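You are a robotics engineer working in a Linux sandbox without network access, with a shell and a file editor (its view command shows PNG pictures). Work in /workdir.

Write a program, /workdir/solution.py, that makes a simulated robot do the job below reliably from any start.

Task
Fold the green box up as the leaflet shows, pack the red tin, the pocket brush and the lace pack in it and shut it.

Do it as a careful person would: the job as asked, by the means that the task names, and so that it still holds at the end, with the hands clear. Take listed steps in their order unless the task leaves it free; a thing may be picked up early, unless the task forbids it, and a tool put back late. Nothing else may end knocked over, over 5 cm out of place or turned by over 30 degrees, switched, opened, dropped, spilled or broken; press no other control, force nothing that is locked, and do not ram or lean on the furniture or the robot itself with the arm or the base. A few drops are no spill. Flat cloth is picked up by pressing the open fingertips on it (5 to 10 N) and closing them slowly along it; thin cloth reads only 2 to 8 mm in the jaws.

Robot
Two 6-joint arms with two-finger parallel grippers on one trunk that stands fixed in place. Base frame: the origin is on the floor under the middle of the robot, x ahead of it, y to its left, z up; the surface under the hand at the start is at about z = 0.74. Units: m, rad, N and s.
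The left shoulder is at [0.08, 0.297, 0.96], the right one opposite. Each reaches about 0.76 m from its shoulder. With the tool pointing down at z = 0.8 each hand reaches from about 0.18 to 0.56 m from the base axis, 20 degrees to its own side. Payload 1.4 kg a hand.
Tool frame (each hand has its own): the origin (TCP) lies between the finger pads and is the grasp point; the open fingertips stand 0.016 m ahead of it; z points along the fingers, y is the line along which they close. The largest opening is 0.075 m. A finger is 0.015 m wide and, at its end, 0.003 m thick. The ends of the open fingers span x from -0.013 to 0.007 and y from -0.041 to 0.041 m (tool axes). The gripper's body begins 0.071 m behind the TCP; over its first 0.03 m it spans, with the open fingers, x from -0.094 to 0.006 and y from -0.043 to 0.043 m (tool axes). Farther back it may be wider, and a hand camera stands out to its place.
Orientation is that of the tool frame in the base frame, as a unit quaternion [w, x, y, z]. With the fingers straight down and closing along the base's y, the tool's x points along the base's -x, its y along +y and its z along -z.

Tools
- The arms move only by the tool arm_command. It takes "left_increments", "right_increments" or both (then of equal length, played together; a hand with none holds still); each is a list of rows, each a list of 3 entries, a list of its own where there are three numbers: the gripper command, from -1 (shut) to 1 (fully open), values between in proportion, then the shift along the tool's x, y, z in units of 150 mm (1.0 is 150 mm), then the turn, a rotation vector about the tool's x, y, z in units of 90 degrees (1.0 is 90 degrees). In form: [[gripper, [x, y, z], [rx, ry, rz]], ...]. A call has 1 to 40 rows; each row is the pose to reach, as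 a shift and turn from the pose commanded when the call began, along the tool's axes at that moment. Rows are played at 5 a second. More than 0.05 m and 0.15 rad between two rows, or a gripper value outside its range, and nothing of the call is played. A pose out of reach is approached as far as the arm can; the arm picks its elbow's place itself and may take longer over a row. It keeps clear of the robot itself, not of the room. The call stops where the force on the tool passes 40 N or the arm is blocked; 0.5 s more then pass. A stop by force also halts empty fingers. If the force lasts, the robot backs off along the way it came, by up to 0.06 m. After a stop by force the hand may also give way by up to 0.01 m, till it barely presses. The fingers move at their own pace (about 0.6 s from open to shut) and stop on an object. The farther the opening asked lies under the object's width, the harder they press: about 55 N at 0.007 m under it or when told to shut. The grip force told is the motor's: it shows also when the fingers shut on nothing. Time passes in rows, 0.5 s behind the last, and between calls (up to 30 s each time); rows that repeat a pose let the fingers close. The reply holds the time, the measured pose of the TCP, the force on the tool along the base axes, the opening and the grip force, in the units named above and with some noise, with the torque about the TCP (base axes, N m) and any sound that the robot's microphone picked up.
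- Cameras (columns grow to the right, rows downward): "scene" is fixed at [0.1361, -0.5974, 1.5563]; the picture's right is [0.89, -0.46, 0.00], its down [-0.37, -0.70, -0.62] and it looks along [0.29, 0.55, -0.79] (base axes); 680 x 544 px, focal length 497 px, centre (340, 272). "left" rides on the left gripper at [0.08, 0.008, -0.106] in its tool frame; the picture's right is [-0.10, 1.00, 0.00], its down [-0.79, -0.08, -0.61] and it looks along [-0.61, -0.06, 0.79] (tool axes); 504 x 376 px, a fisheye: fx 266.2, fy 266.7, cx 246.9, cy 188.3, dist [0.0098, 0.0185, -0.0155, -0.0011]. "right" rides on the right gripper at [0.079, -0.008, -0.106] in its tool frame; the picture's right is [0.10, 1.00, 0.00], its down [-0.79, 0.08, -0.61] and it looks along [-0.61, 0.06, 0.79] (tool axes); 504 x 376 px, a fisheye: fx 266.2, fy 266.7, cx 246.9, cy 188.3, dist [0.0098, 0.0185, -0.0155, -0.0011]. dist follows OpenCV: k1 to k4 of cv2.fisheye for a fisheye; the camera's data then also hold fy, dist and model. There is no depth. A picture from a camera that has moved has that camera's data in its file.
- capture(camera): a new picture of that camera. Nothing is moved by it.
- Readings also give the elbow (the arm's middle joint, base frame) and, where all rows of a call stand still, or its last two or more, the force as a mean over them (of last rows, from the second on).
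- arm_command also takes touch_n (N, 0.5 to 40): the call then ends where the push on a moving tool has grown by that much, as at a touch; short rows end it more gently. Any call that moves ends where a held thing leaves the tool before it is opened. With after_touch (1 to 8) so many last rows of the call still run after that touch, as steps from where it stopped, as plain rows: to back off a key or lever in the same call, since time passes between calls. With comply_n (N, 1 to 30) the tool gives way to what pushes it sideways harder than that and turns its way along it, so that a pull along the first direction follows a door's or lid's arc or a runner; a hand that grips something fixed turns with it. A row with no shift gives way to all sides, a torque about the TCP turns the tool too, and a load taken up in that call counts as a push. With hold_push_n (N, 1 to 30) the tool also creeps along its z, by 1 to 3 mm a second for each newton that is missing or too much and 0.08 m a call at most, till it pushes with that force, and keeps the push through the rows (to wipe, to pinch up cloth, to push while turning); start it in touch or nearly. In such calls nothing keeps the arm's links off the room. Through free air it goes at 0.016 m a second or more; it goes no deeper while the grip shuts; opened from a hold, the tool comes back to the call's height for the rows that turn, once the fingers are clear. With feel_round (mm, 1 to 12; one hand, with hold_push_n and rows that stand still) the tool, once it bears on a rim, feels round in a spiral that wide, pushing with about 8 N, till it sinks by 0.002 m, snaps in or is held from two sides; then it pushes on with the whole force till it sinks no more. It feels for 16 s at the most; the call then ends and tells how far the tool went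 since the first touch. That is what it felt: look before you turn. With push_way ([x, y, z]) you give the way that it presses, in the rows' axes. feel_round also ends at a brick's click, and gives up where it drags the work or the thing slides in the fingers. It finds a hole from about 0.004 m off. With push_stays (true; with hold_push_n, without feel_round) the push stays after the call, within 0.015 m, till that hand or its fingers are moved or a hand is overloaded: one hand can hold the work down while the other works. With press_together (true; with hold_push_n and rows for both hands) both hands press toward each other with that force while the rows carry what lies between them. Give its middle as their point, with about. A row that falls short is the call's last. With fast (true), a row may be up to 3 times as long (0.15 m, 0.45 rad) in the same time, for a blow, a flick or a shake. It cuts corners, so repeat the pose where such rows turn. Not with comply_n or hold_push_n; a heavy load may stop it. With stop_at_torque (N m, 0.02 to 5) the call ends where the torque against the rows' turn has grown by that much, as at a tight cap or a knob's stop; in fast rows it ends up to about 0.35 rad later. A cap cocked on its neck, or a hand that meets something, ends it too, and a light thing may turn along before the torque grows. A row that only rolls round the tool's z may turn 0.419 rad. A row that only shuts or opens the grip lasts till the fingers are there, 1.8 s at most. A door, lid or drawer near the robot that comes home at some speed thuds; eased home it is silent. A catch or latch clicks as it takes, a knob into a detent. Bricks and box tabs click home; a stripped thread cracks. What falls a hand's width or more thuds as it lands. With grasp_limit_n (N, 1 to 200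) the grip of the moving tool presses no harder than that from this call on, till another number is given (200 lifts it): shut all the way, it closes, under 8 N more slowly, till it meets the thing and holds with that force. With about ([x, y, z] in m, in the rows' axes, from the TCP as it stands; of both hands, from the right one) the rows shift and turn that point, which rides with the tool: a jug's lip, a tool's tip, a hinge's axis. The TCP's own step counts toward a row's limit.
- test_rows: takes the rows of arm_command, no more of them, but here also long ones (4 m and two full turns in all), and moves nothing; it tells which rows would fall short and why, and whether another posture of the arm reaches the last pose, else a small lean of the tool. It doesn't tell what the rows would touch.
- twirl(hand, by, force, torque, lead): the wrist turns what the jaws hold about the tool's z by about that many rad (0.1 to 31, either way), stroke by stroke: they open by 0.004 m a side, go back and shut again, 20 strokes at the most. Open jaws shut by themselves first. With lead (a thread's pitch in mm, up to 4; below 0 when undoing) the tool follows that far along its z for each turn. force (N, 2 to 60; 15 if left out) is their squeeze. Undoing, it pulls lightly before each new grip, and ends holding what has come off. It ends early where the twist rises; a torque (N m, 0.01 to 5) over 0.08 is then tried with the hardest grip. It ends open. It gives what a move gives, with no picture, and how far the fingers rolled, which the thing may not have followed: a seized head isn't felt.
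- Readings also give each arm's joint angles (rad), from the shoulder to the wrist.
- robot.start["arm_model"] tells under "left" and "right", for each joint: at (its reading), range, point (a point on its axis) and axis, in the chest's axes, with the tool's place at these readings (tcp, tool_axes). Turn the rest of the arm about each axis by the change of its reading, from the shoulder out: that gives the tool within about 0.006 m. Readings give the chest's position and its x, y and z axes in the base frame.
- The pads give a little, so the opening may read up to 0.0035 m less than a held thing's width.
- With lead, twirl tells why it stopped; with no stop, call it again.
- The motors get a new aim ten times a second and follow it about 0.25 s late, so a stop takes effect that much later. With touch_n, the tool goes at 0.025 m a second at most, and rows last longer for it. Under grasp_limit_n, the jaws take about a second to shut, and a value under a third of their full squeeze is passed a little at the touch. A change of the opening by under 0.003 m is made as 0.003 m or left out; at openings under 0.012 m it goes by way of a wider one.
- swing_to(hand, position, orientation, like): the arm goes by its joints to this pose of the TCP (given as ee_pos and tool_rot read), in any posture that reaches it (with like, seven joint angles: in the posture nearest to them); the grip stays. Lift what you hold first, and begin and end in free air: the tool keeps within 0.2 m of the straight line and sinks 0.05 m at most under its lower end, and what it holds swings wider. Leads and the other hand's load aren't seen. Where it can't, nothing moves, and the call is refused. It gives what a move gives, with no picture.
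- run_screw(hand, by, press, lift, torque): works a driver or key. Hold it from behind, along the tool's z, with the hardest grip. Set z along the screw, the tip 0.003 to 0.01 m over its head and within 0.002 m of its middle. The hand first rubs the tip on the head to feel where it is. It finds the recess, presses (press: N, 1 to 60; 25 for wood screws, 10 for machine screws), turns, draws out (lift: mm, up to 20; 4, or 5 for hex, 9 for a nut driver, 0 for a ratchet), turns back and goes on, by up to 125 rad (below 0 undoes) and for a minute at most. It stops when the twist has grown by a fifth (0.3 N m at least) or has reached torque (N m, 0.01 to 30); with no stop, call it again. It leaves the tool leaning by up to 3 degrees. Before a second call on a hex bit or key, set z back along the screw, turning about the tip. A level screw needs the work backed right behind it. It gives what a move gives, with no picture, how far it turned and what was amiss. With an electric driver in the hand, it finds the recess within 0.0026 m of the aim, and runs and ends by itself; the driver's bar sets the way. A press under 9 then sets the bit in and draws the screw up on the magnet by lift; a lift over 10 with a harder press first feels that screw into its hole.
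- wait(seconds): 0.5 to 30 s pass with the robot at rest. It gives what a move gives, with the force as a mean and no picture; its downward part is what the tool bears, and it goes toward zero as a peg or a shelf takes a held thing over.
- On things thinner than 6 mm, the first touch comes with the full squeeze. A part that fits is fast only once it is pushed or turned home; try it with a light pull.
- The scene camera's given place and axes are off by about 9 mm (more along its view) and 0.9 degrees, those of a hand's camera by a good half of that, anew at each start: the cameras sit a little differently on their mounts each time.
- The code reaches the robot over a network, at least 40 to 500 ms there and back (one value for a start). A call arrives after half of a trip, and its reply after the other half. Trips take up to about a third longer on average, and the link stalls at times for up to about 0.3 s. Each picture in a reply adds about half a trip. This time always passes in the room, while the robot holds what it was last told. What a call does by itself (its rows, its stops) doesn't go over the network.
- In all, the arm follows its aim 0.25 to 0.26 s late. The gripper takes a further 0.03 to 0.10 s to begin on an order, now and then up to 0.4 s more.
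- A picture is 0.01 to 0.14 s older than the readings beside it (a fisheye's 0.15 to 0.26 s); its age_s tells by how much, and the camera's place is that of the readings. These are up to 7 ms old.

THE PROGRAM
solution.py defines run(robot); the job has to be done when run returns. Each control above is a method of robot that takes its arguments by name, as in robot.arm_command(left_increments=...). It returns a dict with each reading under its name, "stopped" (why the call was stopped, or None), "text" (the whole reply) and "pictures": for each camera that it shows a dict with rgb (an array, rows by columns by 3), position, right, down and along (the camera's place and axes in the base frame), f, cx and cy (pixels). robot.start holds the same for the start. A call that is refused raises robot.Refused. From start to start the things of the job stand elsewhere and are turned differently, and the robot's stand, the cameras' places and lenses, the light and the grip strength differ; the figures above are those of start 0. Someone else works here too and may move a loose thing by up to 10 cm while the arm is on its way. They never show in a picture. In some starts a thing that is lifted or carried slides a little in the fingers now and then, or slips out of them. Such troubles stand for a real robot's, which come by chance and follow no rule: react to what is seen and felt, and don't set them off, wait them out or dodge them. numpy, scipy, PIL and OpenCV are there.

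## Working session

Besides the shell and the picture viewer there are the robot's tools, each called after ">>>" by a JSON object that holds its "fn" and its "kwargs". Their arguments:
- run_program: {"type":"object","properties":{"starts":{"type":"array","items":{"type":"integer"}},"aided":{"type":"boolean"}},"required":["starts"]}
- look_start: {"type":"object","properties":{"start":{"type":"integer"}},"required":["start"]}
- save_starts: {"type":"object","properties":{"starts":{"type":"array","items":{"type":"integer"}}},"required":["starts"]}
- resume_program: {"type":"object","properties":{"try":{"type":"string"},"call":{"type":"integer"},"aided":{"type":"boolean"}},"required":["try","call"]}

Start 0 reads:
time_s: 0.0
left_ee_pos: [0.2978, 0.26, 0.9525]
left_tool_rot: [0.002, -0.001, 1.0, -0.001]
left_contact_force: [0.6, 0.0, 1.1]
left_torque: [0.01, 0.01, -0.01]
left_finger_gap: 0.075
left_finger_force: 0.0
left_joint angles: [0.14, 0.051, 0.0, 1.881, 1.204, 1.569, 0.141]
left_elbow: [0.0931, 0.2948, 1.2241]
right_ee_pos: [0.2717, -0.0341, 0.9518]
right_tool_rot: [0.004, -0.002, 1.0, -0.002]
right_contact_force: [0.3, -0.1, 0.1]
right_torque: [-0.02, -0.01, 0.0]
right_finger_gap: 0.075
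right_finger_force: 0.0
right_joint angles: [0.808, 0.375, 0.0, 1.489, 1.276, 1.578, 0.805]
right_elbow: [0.141, -0.216, 1.206]
chest position: [0.0, 0.0, 0.96]
chest axes: [[1.0, 0.0004, 0.0], [-0.0004, 1.0, 0.0], [0.0, 0.0, 1.0]]
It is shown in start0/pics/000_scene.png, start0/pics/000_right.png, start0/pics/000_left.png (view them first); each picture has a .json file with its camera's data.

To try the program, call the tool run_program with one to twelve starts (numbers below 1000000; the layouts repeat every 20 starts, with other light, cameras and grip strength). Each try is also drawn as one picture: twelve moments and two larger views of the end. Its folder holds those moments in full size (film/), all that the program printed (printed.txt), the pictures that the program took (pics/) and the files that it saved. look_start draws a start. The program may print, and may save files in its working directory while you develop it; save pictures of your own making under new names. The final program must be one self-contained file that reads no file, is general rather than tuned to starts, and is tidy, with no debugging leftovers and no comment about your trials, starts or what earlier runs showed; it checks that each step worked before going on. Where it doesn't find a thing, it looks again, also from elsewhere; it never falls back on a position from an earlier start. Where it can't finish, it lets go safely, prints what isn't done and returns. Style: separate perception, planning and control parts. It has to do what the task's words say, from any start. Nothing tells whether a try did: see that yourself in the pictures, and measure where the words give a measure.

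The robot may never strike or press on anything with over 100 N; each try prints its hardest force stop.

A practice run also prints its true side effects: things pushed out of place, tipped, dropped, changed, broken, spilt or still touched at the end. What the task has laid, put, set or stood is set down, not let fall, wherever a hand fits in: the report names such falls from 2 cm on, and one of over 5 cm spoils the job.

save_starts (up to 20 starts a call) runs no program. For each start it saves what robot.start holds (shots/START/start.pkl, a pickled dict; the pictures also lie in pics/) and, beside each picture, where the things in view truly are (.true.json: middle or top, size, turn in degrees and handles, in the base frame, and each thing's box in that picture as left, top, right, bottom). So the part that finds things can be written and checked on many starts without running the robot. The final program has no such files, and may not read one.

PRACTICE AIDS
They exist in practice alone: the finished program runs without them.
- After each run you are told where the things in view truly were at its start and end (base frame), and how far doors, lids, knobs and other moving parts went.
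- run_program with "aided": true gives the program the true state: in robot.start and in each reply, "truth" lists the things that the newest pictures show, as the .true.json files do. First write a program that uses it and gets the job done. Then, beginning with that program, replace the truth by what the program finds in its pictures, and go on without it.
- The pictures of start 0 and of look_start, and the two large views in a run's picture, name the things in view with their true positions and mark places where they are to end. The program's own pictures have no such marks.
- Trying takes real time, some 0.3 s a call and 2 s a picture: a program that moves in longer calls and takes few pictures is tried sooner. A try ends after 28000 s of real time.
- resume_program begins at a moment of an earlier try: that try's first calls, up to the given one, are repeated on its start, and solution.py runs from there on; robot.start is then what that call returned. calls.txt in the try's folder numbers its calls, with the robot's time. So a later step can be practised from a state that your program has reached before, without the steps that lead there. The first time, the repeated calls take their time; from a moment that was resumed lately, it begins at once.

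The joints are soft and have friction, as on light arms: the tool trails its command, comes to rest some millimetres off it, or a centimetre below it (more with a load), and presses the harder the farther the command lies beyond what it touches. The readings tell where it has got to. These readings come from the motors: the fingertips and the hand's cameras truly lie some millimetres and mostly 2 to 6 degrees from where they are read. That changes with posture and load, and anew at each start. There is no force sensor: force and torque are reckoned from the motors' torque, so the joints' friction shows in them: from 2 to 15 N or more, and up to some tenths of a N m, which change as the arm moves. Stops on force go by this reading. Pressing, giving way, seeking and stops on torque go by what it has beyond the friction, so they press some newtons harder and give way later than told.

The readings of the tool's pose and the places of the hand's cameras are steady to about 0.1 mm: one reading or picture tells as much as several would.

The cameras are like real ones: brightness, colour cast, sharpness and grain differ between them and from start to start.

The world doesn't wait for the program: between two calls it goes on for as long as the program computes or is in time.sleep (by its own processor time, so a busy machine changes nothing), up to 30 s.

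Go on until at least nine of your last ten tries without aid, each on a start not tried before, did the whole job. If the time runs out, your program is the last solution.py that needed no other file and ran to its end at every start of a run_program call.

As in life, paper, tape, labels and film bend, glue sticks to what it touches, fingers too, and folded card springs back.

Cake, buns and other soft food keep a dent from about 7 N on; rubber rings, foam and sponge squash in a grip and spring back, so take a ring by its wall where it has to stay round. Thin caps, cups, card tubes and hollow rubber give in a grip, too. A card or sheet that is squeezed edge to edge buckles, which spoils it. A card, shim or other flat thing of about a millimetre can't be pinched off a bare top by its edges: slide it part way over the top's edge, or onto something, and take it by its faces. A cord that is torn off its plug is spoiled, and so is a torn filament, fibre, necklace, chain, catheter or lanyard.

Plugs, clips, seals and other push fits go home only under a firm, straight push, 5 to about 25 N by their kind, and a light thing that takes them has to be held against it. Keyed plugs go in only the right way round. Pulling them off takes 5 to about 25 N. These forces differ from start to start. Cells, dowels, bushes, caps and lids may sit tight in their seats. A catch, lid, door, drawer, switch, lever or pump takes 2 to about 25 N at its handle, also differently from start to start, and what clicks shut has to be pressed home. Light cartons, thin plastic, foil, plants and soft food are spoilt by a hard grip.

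```bash
cd /workdir; ls -laR . | head -50; cat start0/pics/*.json; nproc; free -g
```

```text
.:
total 16
drwxr-xr-x  4 agent agent 4096 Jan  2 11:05 .
drwxr-xr-x 22 root  root  4096 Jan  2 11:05 ..
drwxr-xr-x  2 agent agent 4096 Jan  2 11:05 pics
drwxr-xr-x  3 agent agent 4096 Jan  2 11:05 start0

./pics:
total 8
drwxr-xr-x 2 agent agent 4096 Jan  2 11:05 .
drwxr-xr-x 4 agent agent 4096 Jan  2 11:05 ..

./start0:
total 12
drwxr-xr-x 3 agent agent 4096 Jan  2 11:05 .
drwxr-xr-x 4 agent agent 4096 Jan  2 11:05 ..
drwxr-xr-x 2 agent agent 4096 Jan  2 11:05 pics

./start0/pics:
total 1080
drwxr-xr-x 2 agent agent   4096 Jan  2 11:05 .
drwxr-xr-x 3 agent agent   4096 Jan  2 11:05 ..
-rw-r--r-- 1 agent agent    276 Jan  1  1970 000_left.json
-rw-r--r-- 1 agent agent 272822 Jan  1  1970 000_left.png
-rw-r--r-- 1 agent agent    274 Jan  1  1970 000_right.json
-rw-r--r-- 1 agent agent 250173 Jan  1  1970 000_right.png
-rw-r--r-- 1 agent agent    197 Jan  1  1970 000_scene.json
-rw-r--r-- 1 agent agent 553935 Jan  1  1970 000_scene.png
{"position": [0.2183, 0.2673, 1.0578], "right": [0.0973, 0.9952, -0.0022], "down": [0.7843, -0.0753, 0.6157], "along": [0.6126, -0.0616, -0.788], "f": 266.2, "cx": 246.9, "cy": 188.3, "fy": 266.7, "dist": [0.0098, 0.0185, -0.0155, -0.0011], "model": "fisheye", "age_s": 0.191}{"position": [0.1911, -0.0415, 1.0575], "right": [-0.0995, 0.995, -0.0046], "down": [0.7818, 0.081, 0.6183], "along": [0.6155, 0.058, -0.7859], "f": 266.2, "cx": 246.9, "cy": 188.3, "fy": 266.7, "dist": [0.0098, 0.0185, -0.0155, -0.0011], "model": "fisheye", "age_s": 0.236}{"position": [0.1361, -0.5974, 1.5563], "right": [0.8854, -0.4648, 0.0], "down": [-0.3658, -0.6967, -0.617], "along": [0.2868, 0.5463, -0.7869], "f": 496.7, "cx": 340.0, "cy": 272.0, "age_s": 0.05}2
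               total        used        free      shared  buff/cache   available
Mem:               3           0           3           0           0           3
Swap:              0           0           0
```

View /workdir/start0/pics/000_scene.png

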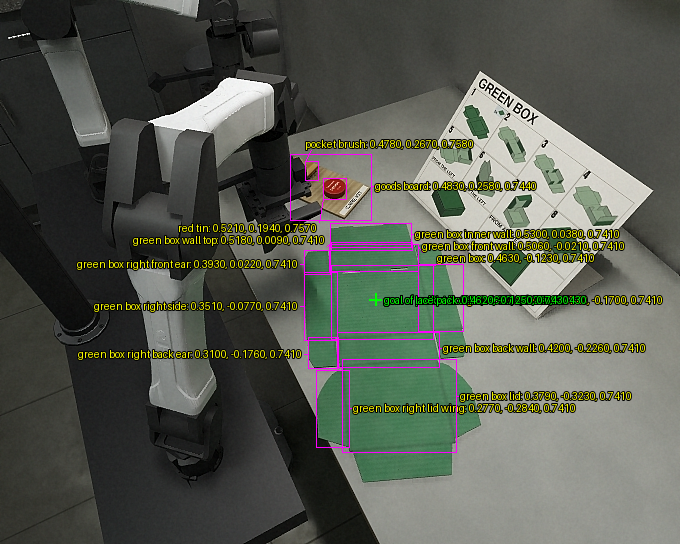

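View /workdir/start0/pics/000_right.png

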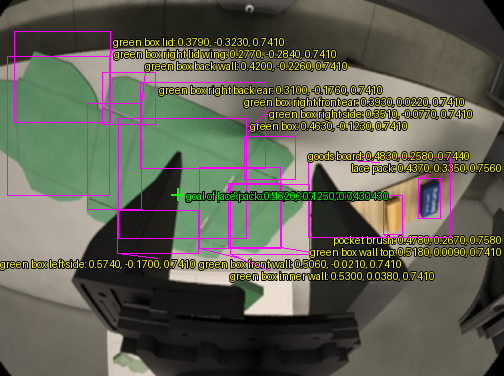

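View /workdir/start0/pics/000_left.png

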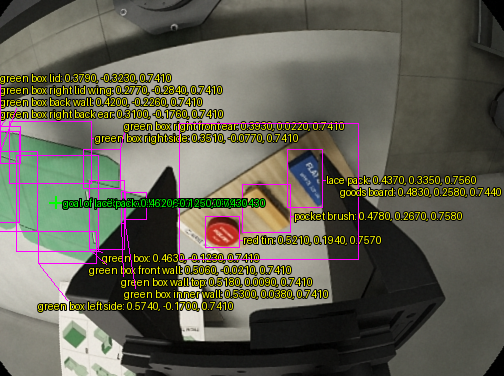

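>>> {"fn": "save_starts", "kwargs": {"starts": [0,1,2,3,4,5,6,7,8,9,10,11,12,13,14,15,16,17,18,19]}}

```text
shots/0: start.pkl, pics/000_scene.true.json, pics/000_right.true.json, pics/000_left.true.json
shots/1: start.pkl, pics/000_scene.true.json, pics/000_right.true.json, pics/000_left.true.json
shots/2: start.pkl, pics/000_scene.true.json, pics/000_right.true.json, pics/000_left.true.json
shots/3: start.pkl, pics/000_scene.true.json, pics/000_right.true.json, pics/000_left.true.json
shots/4: start.pkl, pics/000_scene.true.json, pics/000_right.true.json, pics/000_left.true.json
shots/5: start.pkl, pics/000_scene.true.json, pics/000_right.true.json, pics/000_left.true.json
shots/6: start.pkl, pics/000_scene.true.json, pics/000_right.true.json, pics/000_left.true.json
shots/7: start.pkl, pics/000_scene.true.json, pics/000_right.true.json, pics/000_left.true.json
shots/8: start.pkl, pics/000_scene.true.json, pics/000_right.true.json, pics/000_left.true.json
shots/9: start.pkl, pics/000_scene.true.json, pics/000_right.true.json, pics/000_left.true.json
shots/10: start.pkl, pics/000_scene.true.json, pics/000_right.true.json, pics/000_left.true.json
shots/11: start.pkl, pics/000_scene.true.json, pics/000_right.true.json, pics/000_left.true.json
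shots/12: start.pkl, pics/000_scene.true.json, pics/000_right.true.json, pics/000_left.true.json
shots/13: start.pkl, pics/000_scene.true.json, pics/000_right.true.json, pics/000_left.true.json
shots/14: start.pkl, pics/000_scene.true.json, pics/000_right.true.json, pics/000_left.true.json
shots/15: start.pkl, pics/000_scene.true.json, pics/000_right.true.json, pics/000_left.true.json
shots/16: start.pkl, pics/000_scene.true.json, pics/000_right.true.json, pics/000_left.true.json
shots/17: start.pkl, pics/000_scene.true.json, pics/000_right.true.json, pics/000_left.true.json
shots/18: start.pkl, pics/000_scene.true.json, pics/000_right.true.json, pics/000_left.true.json
shots/19: start.pkl, pics/000_scene.true.json, pics/000_right.true.json, pics/000_left.true.json
```

```bash
cd /workdir; ls shots/0 shots/0/pics; cat shots/0/pics/000_scene.true.json; echo; python3 -c "
import pickle
d=pickle.load(open('shots/0/start.pkl','rb'))
for k,v in d.items():
    if k!='pictures': print(k,':',v)
print({k:(v if k!='rgb' else v.shape) for k,v in d['pictures']['left'].items()})
"; python3 -V; pip list 2>/dev/null
```

```text
shots/0:
pics
start.pkl

shots/0/pics:
000_left.json
000_left.png
000_left.true.json
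000_right.json
000_right.png
000_right.true.json
000_scene.json
000_scene.png
000_scene.true.json
{"time_s": 0.0, "things": [{"name": "green box", "centre": [0.463, -0.123, 0.741], "size": [0.183, 0.163, 0.003], "yaw": 157.0, "tilt": 0, "foot_top_z": [0.74, 0.743], "box": [331, 265, 433, 339]}, {"name": "red tin", "centre": [0.521, 0.194, 0.757], "size": [0.054, 0.054, 0.018], "yaw": 31.0, "tilt": 0, "foot_top_z": [0.748, 0.766], "box": [323, 178, 346, 199]}, {"name": "green box inside", "top": [0.462, -0.125, 0.743], "size": [0.156, 0.126], "yaw": 157.0}, {"name": "pocket brush", "centre": [0.478, 0.267, 0.758], "size": [0.085, 0.028, 0.021], "yaw": 31.0, "tilt": 0, "foot_top_z": [0.748, 0.769], "box": [305, 161, 318, 180]}, {"name": "lace pack", "centre": [0.437, 0.335, 0.756], "size": [0.08, 0.036, 0.017], "yaw": 31.0, "tilt": 0, "foot_top_z": [0.748, 0.765]}, {"name": "green box right side", "centre": [0.351, -0.077, 0.741], "moves": "turns", "axis": [0.39, 0.92, 0.0], "pivot": [0.378, -0.088, 0.741], "now": -0.0, "shut_open": [90.0, 0.0], "box": [304, 272, 337, 340]}, {"name": "green box right front ear", "centre": [0.393, 0.022, 0.741], "handles": [[0.406, 0.042, 0.741]], "moves": "turns", "axis": [0.92, -0.39, 0.0], "pivot": [0.381, -0.004, 0.741], "now": -0.0, "shut_open": [90.0, 0.0], "box": [304, 250, 330, 274]}, {"name": "green box right back ear", "centre": [0.31, -0.176, 0.741], "handles": [[0.305, -0.198, 0.741]], "moves": "turns", "axis": [-0.92, 0.39, 0.0], "pivot": [0.321, -0.149, 0.741], "now": 0.0, "shut_open": [90.0, 0.0], "box": [308, 337, 338, 368]}, {"name": "goods board", "centre": [0.483, 0.258, 0.744], "size": [0.12, 0.28, 0.008], "yaw": 31.0, "tilt": 0, "foot_top_z": [0.74, 0.748], "box": [290, 154, 371, 220]}, {"name": "green box front wall",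 "centre": [0.506, -0.021, 0.741], "moves": "turns", "axis": [0.92, -0.39, 0.0], "pivot": [0.494, -0.048, 0.741], "now": -0.0, "shut_open": [90.0, 0.0], "box": [329, 244, 418, 271]}, {"name": "green box back wall", "centre": [0.42, -0.226, 0.741], "moves": "turns", "axis": [-0.92, 0.39, 0.0], "pivot": [0.431, -0.199, 0.741], "now": -0.0, "shut_open": [90.0, 0.0], "box": [337, 332, 439, 367]}, {"name": "green box wall top", "centre": [0.518, 0.009, 0.741], "moves": "turns", "axis": [0.92, -0.39, 0.0], "pivot": [0.517, 0.005, 0.741], "now": -0.0, "shut_open": [90.0, 0.0], "box": [331, 242, 412, 250]}, {"name": "green box right lid wing", "centre": [0.277, -0.284, 0.741], "handles": [[0.253, -0.289, 0.741]], "moves": "turns", "axis": [0.39, 0.92, 0.0], "pivot": [0.299, -0.289, 0.741], "now": 0.0, "shut_open": [90.0, 0.0], "box": [316, 370, 349, 447]}, {"name": "green box inner wall", "centre": [0.53, 0.038, 0.741], "handles": [[0.538, 0.057, 0.741]], "moves": "turns", "axis": [0.92, -0.39, 0.0], "pivot": [0.519, 0.012, 0.741], "now": -0.0, "shut_open": [90.0, 0.0], "box": [330, 223, 411, 247]}, {"name": "green box lid", "centre": [0.379, -0.323, 0.741], "moves": "turns", "axis": [-0.92, 0.39, 0.0], "pivot": [0.409, -0.252, 0.741], "now": 0.0, "shut_open": [90.0, 0.0], "box": [342, 359, 456, 452]}, {"name": "green box left side", "centre": [0.574, -0.17, 0.741], "moves": "turns", "axis": [-0.39, -0.92, 0.0], "pivot": [0.547, -0.159, 0.741], "now": 0.0, "shut_open": [90.0, 0.0], "box": [418, 264, 463, 331]}]}
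stopped : None
text : time_s: 0.0
left_ee_pos: [0.2978, 0.26, 0.9525]
left_tool_rot: [0.002, -0.001, 1.0, -0.001]
left_contact_force: [0.6, 0.0, 1.1]
left_torque: [0.01, 0.01, -0.01]
left_finger_gap: 0.075
left_finger_force: 0.0
left_joint angles: [0.14, 0.051, 0.0, 1.881, 1.204, 1.569, 0.141]
left_elbow: [0.0931, 0.2948, 1.2241]
right_ee_pos: [0.2717, -0.0341, 0.9518]
right_tool_rot: [0.004, -0.002, 1.0, -0.002]
right_contact_force: [0.3, -0.1, 0.1]
right_torque: [-0.02, -0.01, 0.0]
right_finger_gap: 0.075
right_finger_force: 0.0
right_joint angles: [0.808, 0.375, 0.0, 1.489, 1.276, 1.578, 0.805]
right_elbow: [0.141, -0.216, 1.206]
chest position: [0.0, 0.0, 0.96]
chest axes: [[1.0, 0.0004, 0.0], [-0.0004, 1.0, 0.0], [0.0, 0.0, 1.0]]
time_s : 0.0
left_ee_pos : [0.2978, 0.26, 0.9525]
left_tool_rot : [0.002, -0.001, 1.0, -0.001]
left_contact_force : [0.6, 0.0, 1.1]
left_torque : [0.01, 0.01, -0.01]
left_finger_gap : 0.075
left_finger_force : 0.0
left_joint angles : [0.14, 0.051, 0.0, 1.881, 1.204, 1.569, 0.141]
left_elbow : [0.0931, 0.2948, 1.2241]
right_ee_pos : [0.2717, -0.0341, 0.9518]
right_tool_rot : [0.004, -0.002, 1.0, -0.002]
right_contact_force : [0.3, -0.1, 0.1]
right_torque : [-0.02, -0.01, 0.0]
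right_finger_gap : 0.075
right_finger_force : 0.0
right_joint angles : [0.808, 0.375, 0.0, 1.489, 1.276, 1.578, 0.805]
right_elbow : [0.141, -0.216, 1.206]
chest position : [0.0, 0.0, 0.96]
chest axes : [[1.0, 0.0004, 0.0], [-0.0004, 1.0, 0.0], [0.0, 0.0, 1.0]]
arm_model : {'left': {'at': [0.13998, 0.05131, 0.00017, 1.88181, 1.20445, 1.56888, 0.1405], 'range': [[-2.58309, 3.01942], [-1.53589, 2.05949], [0.0, 0.0], [0.03491, 3.05433], [-1.53589, 1.53589], [0.03491, 3.10669], [-2.05949, 2.05949]], 'point': [[0.06, 0.3, -0.0409], [0.0798, 0.2972, 0.0], [0.0798, 0.2972, 0.0], [0.0932, 0.2953, 0.2637], [0.3411, 0.2604, 0.2329], [0.3805, 0.2548, 0.159], [0.3415, 0.2603, 0.1236]], 'axis': [[0.0, 0.0, -1.0], [0.1395, 0.9902, 0.0], [0.0, 0.0, 0.0], [0.1395, 0.9902, 0.0], [0.1395, 0.9902, 0.0], [0.9902, -0.1395, 0.0038], [-0.0035, 0.0024, 1.0]], 'slides': [False, False, False, False, False, False, False], 'tcp': [0.298, 0.2599, -0.0076], 'tool_axes': [[-1.0, -0.0006, -0.0035], [-0.0006, 1.0, -0.0024], [0.0035, -0.0024, -1.0]]}, 'right': {'at': [0.80809, 0.37472, 0.0, 1.48877, 1.27584, 1.57848, 0.80529], 'range': [[-2.58309, 3.01942], [-1.53589, 2.05949], [0.0, 0.0], [0.03491, 3.05433], [-1.53589, 1.53589], [0.03491, 3.10669], [-2.05949, 2.05949]], 'point': [[0.06, -0.3, -0.0409], [0.0738, -0.2855, 0.0], [0.0738, -0.2855, 0.0], [0.1406, -0.2157, 0.2457], [0.3146, -0.0336, 0.2324], [0.342, -0.0049, 0.1585], [0.315, -0.0336, 0.1231]], 'axis': [[0.0, 0.0, 1.0], [-0.7229, 0.6909, 0.0], [0.0, 0.0, 0.0], [-0.7229, 0.6909, 0.0], [-0.7229, 0.6909, 0.0], [-0.6909, -0.7229, -0.0022], [0.0071, -0.0037, -1.0]], 'slides': [False, False, False, False, False, False, False], 'tcp': [0.2719, -0.0342, -0.0082], 'tool_axes': [[-1.0, -0.0028, -0.0071], [-0.0028, 1.0, -0.0037], [0.0071, -0.0037, -1.0]]}}
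{'position': array([0.2183, 0.2673, 1.0578]), 'right': array([ 0.0973,  0.9952, -0.0022]), 'down': array([ 0.7843, -0.0753,  0.6157]), 'along': array([ 0.6126, -0.0616, -0.788 ]), 'f': 266.2, 'cx': 246.9, 'cy': 188.3, 'fy': 266.7, 'dist': array([ 0.0098,  0.0185, -0.0155, -0.0011]), 'model': 'fisheye', 'age_s': 0.191, 'rgb': (376, 504, 3)}
Python 3.13.15
```

View /workdir/shots/0/pics/000_scene.png

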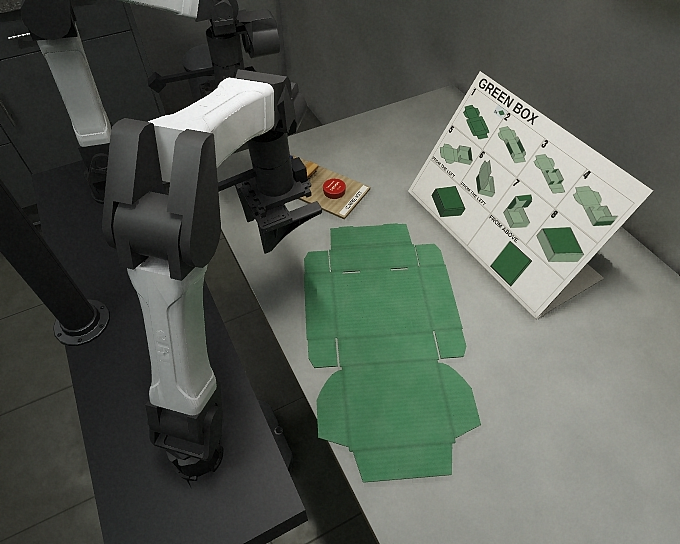

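```bash
cd /workdir; mkdir -p v; python3 -c "
import cv2, numpy as np
ims=[cv2.imread(f'shots/{i}/pics/000_scene.png') for i in range(20)]
print([i.shape for i in ims])
ims=[cv2.resize(i,(476,381)) for i in ims]
for i,m in enumerate(ims): cv2.putText(m,str(i),(5,25),0,0.9,(0,255,255),2)
cv2.imwrite('v/all1.png',np.vstack([np.hstack(ims[r*4:r*4+4]) for r in range(3)]))
cv2.imwrite('v/all2.png',np.vstack([np.hstack(ims[r*4:r*4+4]) for r in range(3,5)]))
im=cv2.imread('shots/0/pics/000_scene.png')
src=np.float32([[479,70],[654,190],[537,318],[408,192]]);dst=np.float32([[0,0],[1400,0],[1400,1000],[0,1000]])
cv2.imwrite('v/leaf.png',cv2.warpPerspective(im,cv2.getPerspectiveTransform(src,dst),(1400,1000),flags=cv2.INTER_CUBIC))
"
python3 - <<'E'
import json,pickle
for i in range(20):
    th={}
    for c in ['scene','left','right']:
        for t in json.load(open(f'/workdir/shots/{i}/pics/000_{c}.true.json'))['things']: th[t['name']]=t
    d=pickle.load(open(f'/workdir/shots/{i}/start.pkl','rb'))
    print(i,d['left_ee_pos'],d['right_ee_pos'],d['chest position'],d['pictures']['scene']['position'])
    for n,t in th.items():
        if 'size' in t and 'inside' not in n: print('   ',n,t.get('centre'),t['size'],t['yaw'])
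E
```

```text
[(544, 680, 3), (544, 680, 3), (544, 680, 3), (544, 680, 3), (544, 680, 3), (544, 680, 3), (544, 680, 3), (544, 680, 3), (544, 680, 3), (544, 680, 3), (544, 680, 3), (544, 680, 3), (544, 680, 3), (544, 680, 3), (544, 680, 3), (544, 680, 3), (544, 680, 3), (544, 680, 3), (544, 680, 3), (544, 680, 3)]
0 [0.2978, 0.26, 0.9525] [0.2717, -0.0341, 0.9518] [0.0, 0.0, 0.96] [ 0.1361 -0.5974  1.5563]
    green box [0.463, -0.123, 0.741] [0.183, 0.163, 0.003] 157.0
    red tin [0.521, 0.194, 0.757] [0.054, 0.054, 0.018] 31.0
    pocket brush [0.478, 0.267, 0.758] [0.085, 0.028, 0.021] 31.0
    lace pack [0.437, 0.335, 0.756] [0.08, 0.036, 0.017] 31.0
    goods board [0.483, 0.258, 0.744] [0.12, 0.28, 0.008] 31.0
1 [0.3367, 0.5104, 0.9531] [0.2535, -0.0985, 1.02] [0.0001, 0.0, 0.9599] [-0.4338 -1.2556  1.8096]
    green box [0.428, -0.223, 0.741] [0.183, 0.163, 0.003] 145.0
    red tin [0.513, 0.211, 0.757] [0.054, 0.054, 0.018] -119.0
    pocket brush [0.588, 0.17, 0.758] [0.085, 0.028, 0.021] -119.0
    lace pack [0.658, 0.132, 0.756] [0.08, 0.036, 0.017] -119.0
2 [0.3431, 0.1956, 0.9738] [0.3176, -0.1008, 0.9787] [0.0001, 0.0, 0.96] [-0.4292 -0.7472  1.5765]
    green box [0.414, -0.163, 0.741] [0.183, 0.163, 0.003] 143.0
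    red tin [0.558, 0.245, 0.757] [0.054, 0.054, 0.018] 114.0
    pocket brush [0.48, 0.21, 0.758] [0.085, 0.028, 0.021] 114.0
    lace pack [0.407, 0.178, 0.756] [0.08, 0.036, 0.017] 114.0
    goods board [0.489, 0.214, 0.744] [0.12, 0.28, 0.008] 114.0
3 [0.2587, 0.5885, 0.9535] [0.2681, -0.0288, 0.9522] [0.0002, -0.0, 0.9601] [0.3581 0.8718 1.4828]
    green box [0.519, -0.04, 0.741] [0.183, 0.163, 0.003] 143.0
    red tin [0.589, 0.328, 0.757] [0.054, 0.054, 0.018] 96.0
    pocket brush [0.504, 0.319, 0.758] [0.085, 0.028, 0.021] 96.0
    lace pack [0.424, 0.311, 0.756] [0.08, 0.036, 0.017] 96.0
4 [0.3215, 0.2285, 1.0214] [0.3081, -0.1173, 0.9973] [-0.0001, 0.0001, 0.96] [ 0.1835 -0.6181  1.5158]
    green box [0.463, -0.084, 0.741] [0.183, 0.163, 0.003] 152.0
    red tin [0.405, 0.172, 0.757] [0.054, 0.054, 0.018] -69.0
    pocket brush [0.484, 0.203, 0.758] [0.085, 0.028, 0.021] -69.0
    lace pack [0.559, 0.232, 0.756] [0.08, 0.036, 0.017] -69.0
    goods board [0.475, 0.2, 0.744] [0.12, 0.28, 0.008] -69.0
5 [0.2786, 0.4433, 0.9808] [0.344, -0.1943, 0.9532] [0.0, -0.0, 0.9599] [ 0.2545 -1.2794  1.6073]
    green box [0.453, -0.288, 0.741] [0.183, 0.163, 0.003] -167.0
    red tin [0.592, 0.113, 0.757] [0.054, 0.054, 0.018] 38.0
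    pocket brush [0.54, 0.18, 0.758] [0.085, 0.028, 0.021] 38.0
    lace pack [0.49, 0.243, 0.756] [0.08, 0.036, 0.017] 38.0
6 [0.3528, 0.1813, 0.9528] [0.2666, -0.06, 0.9991] [0.0001, -0.0001, 0.9599] [-0.1982 -0.5411  1.4896]
    green box [0.394, -0.192, 0.741] [0.183, 0.163, 0.003] -4.0
    red tin [0.239, 0.274, 0.757] [0.054, 0.054, 0.018] -96.0
    pocket brush [0.323, 0.265, 0.758] [0.085, 0.028, 0.021] -96.0
    lace pack [0.403, 0.256, 0.756] [0.08, 0.036, 0.017] -96.0
    goods board [0.313, 0.266, 0.744] [0.12, 0.28, 0.008] -96.0
7 [0.2298, 0.4969, 1.014] [0.3253, -0.0834, 0.9508] [-0.0, 0.0001, 0.96] [ 0.14   -0.6436  1.5035]
    green box [0.417, -0.069, 0.741] [0.183, 0.163, 0.003] 163.0
    red tin [0.513, 0.316, 0.757] [0.054, 0.054, 0.018] -138.0
    pocket brush [0.57, 0.253, 0.758] [0.085, 0.028, 0.021] -138.0
    lace pack [0.623, 0.193, 0.756] [0.08, 0.036, 0.017] -138.0
8 [0.3509, 0.2471, 0.9832] [0.2642, -0.0653, 1.0033] [0.0, -0.0001, 0.96] [ 0.0478 -0.9213  1.6528]
    green box [0.483, -0.056, 0.741] [0.183, 0.163, 0.003] -165.0
    red tin [0.542, 0.251, 0.757] [0.054, 0.054, 0.018] -106.0
    pocket brush [0.624, 0.228, 0.758] [0.085, 0.028, 0.021] -106.0
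    lace pack [0.701, 0.206, 0.756] [0.08, 0.036, 0.017] -106.0
    goods board [0.614, 0.231, 0.744] [0.12, 0.28, 0.008] -106.0
9 [0.2577, 0.4712, 1.0189] [0.3094, -0.1249, 0.9527] [0.0002, 0.0001, 0.96] [-0.0901  0.391   1.6897]
    green box [0.338, -0.175, 0.741] [0.183, 0.163, 0.003] 155.0
    red tin [0.486, 0.283, 0.757] [0.054, 0.054, 0.018] 175.0
    pocket brush [0.478, 0.199, 0.758] [0.085, 0.028, 0.021] 175.0
    lace pack [0.471, 0.119, 0.756] [0.08, 0.036, 0.017] 175.0
10 [0.2729, 0.4468, 1.0046] [0.3737, -0.2037, 0.9518] [-0.0001, 0.0001, 0.9599] [-0.4385 -1.2861  1.8764]
    green box [0.285, -0.21, 0.741] [0.183, 0.163, 0.003] -163.0
    red tin [0.405, 0.219, 0.757] [0.054, 0.054, 0.018] 135.0
    pocket brush [0.344, 0.159, 0.758] [0.085, 0.028, 0.021] 135.0
    lace pack [0.287, 0.103, 0.756] [0.08, 0.036, 0.017] 135.0
11 [0.3133, 0.1209, 0.9538] [0.2869, -0.1634, 1.0107] [-0.0, 0.0001, 0.96] [ 0.2188 -0.7244  1.5368]
    green box [0.441, -0.197, 0.741] [0.183, 0.163, 0.003] -179.0
    red tin [0.593, 0.067, 0.757] [0.054, 0.054, 0.018] 79.0
    pocket brush [0.51, 0.084, 0.758] [0.085, 0.028, 0.021] 79.0
    lace pack [0.432, 0.1, 0.756] [0.08, 0.036, 0.017] 79.0
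    goods board [0.52, 0.082, 0.744] [0.12, 0.28, 0.008] 79.0
12 [0.3003, 0.1503, 1.0231] [0.3532, -0.1766, 0.9523] [-0.0001, 0.0001, 0.96] [ 0.3756 -1.1986  1.5047]
    green box [0.47, -0.167, 0.741] [0.183, 0.163, 0.003] 164.0
    red tin [0.423, 0.208, 0.757] [0.054, 0.054, 0.018] -118.0
    pocket brush [0.497, 0.167, 0.758] [0.085, 0.028, 0.021] -118.0
    lace pack [0.568, 0.129, 0.756] [0.08, 0.036, 0.017] -118.0
13 [0.2576, 0.4718, 0.9978] [0.2576, -0.0865, 0.9954] [-0.0001, 0.0001, 0.96] [ 0.1976 -0.7744  1.3932]
    green box [0.419, -0.118, 0.741] [0.183, 0.163, 0.003] -177.0
    red tin [0.454, 0.15, 0.757] [0.054, 0.054, 0.018] -89.0
    pocket brush [0.539, 0.151, 0.758] [0.085, 0.028, 0.021] -89.0
    lace pack [0.619, 0.152, 0.756] [0.08, 0.036, 0.017] -89.0
14 [0.3477, 0.1921, 0.9734] [0.3004, -0.1469, 0.9958] [0.0, 0.0001, 0.96] [-0.1104 -0.7284  1.4726]
    green box [0.362, -0.159, 0.741] [0.183, 0.163, 0.003] 175.0
    red tin [0.261, 0.217, 0.757] [0.054, 0.054, 0.018] -117.0
    pocket brush [0.337, 0.178, 0.758] [0.085, 0.028, 0.021] -117.0
    lace pack [0.408, 0.142, 0.756] [0.08, 0.036, 0.017] -117.0
    goods board [0.328, 0.183, 0.744] [0.12, 0.28, 0.008] -117.0
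15 [0.29, 0.1671, 1.0212] [0.3173, -0.1062, 0.9536] [-0.0, 0.0, 0.9599] [-0.0185 -0.9326  1.7437]
    green box [0.421, -0.168, 0.741] [0.183, 0.163, 0.003] 149.0
    red tin [0.497, 0.258, 0.757] [0.054, 0.054, 0.018] 106.0
    pocket brush [0.415, 0.235, 0.758] [0.085, 0.028, 0.021] 106.0
    lace pack [0.338, 0.213, 0.756] [0.08, 0.036, 0.017] 106.0
    goods board [0.425, 0.237, 0.744] [0.12, 0.28, 0.008] 106.0
16 [0.309, 0.247, 0.953] [0.267, -0.0596, 0.9918] [0.0, 0.0, 0.9601] [ 0.2103 -0.7744  1.4076]
    green box [0.397, -0.063, 0.741] [0.183, 0.163, 0.003] -143.0
    red tin [0.366, 0.227, 0.757] [0.054, 0.054, 0.018] -99.0
    pocket brush [0.45, 0.213, 0.758] [0.085, 0.028, 0.021] -99.0
    lace pack [0.529, 0.2, 0.756] [0.08, 0.036, 0.017] -99.0
    goods board [0.44, 0.214, 0.744] [0.12, 0.28, 0.008] -99.0
17 [0.3566, 0.1647, 0.9523] [0.352, -0.1784, 0.9523] [-0.0001, -0.0001, 0.96] [ 0.4384 -0.8946  1.4551]
    green box [0.404, -0.183, 0.741] [0.183, 0.163, 0.003] 153.0
    red tin [0.671, 0.175, 0.757] [0.054, 0.054, 0.018] 103.0
    pocket brush [0.588, 0.155, 0.758] [0.085, 0.028, 0.021] 103.0
    lace pack [0.51, 0.137, 0.756] [0.08, 0.036, 0.017] 103.0
18 [0.2614, 0.0742, 1.0019] [0.2944, -0.1591, 1.0227] [-0.0001, -0.0001, 0.96] [ 0.1056 -0.8399  1.5033]
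    green box [0.302, -0.256, 0.741] [0.183, 0.163, 0.003] 143.0
    red tin [0.457, 0.129, 0.757] [0.054, 0.054, 0.018] 98.0
    pocket brush [0.372, 0.117, 0.758] [0.085, 0.028, 0.021] 98.0
    lace pack [0.293, 0.106, 0.756] [0.08, 0.036, 0.017] 98.0
    goods board [0.382, 0.119, 0.744] [0.12, 0.28, 0.008] 98.0
19 [0.2582, 0.0832, 1.0016] [0.3632, -0.2056, 0.9521] [-0.0, -0.0001, 0.96] [-0.0727 -0.15    2.1242]
    green box [0.313, -0.161, 0.741] [0.183, 0.163, 0.003] -167.0
    red tin [0.386, 0.136, 0.757] [0.054, 0.054, 0.018] 92.0
    pocket brush [0.301, 0.133, 0.758] [0.085, 0.028, 0.021] 92.0
    lace pack [0.221, 0.131, 0.756] [0.08, 0.036, 0.017] 92.0
    goods board [0.311, 0.134, 0.744] [0.12, 0.28, 0.008] 92.0
```

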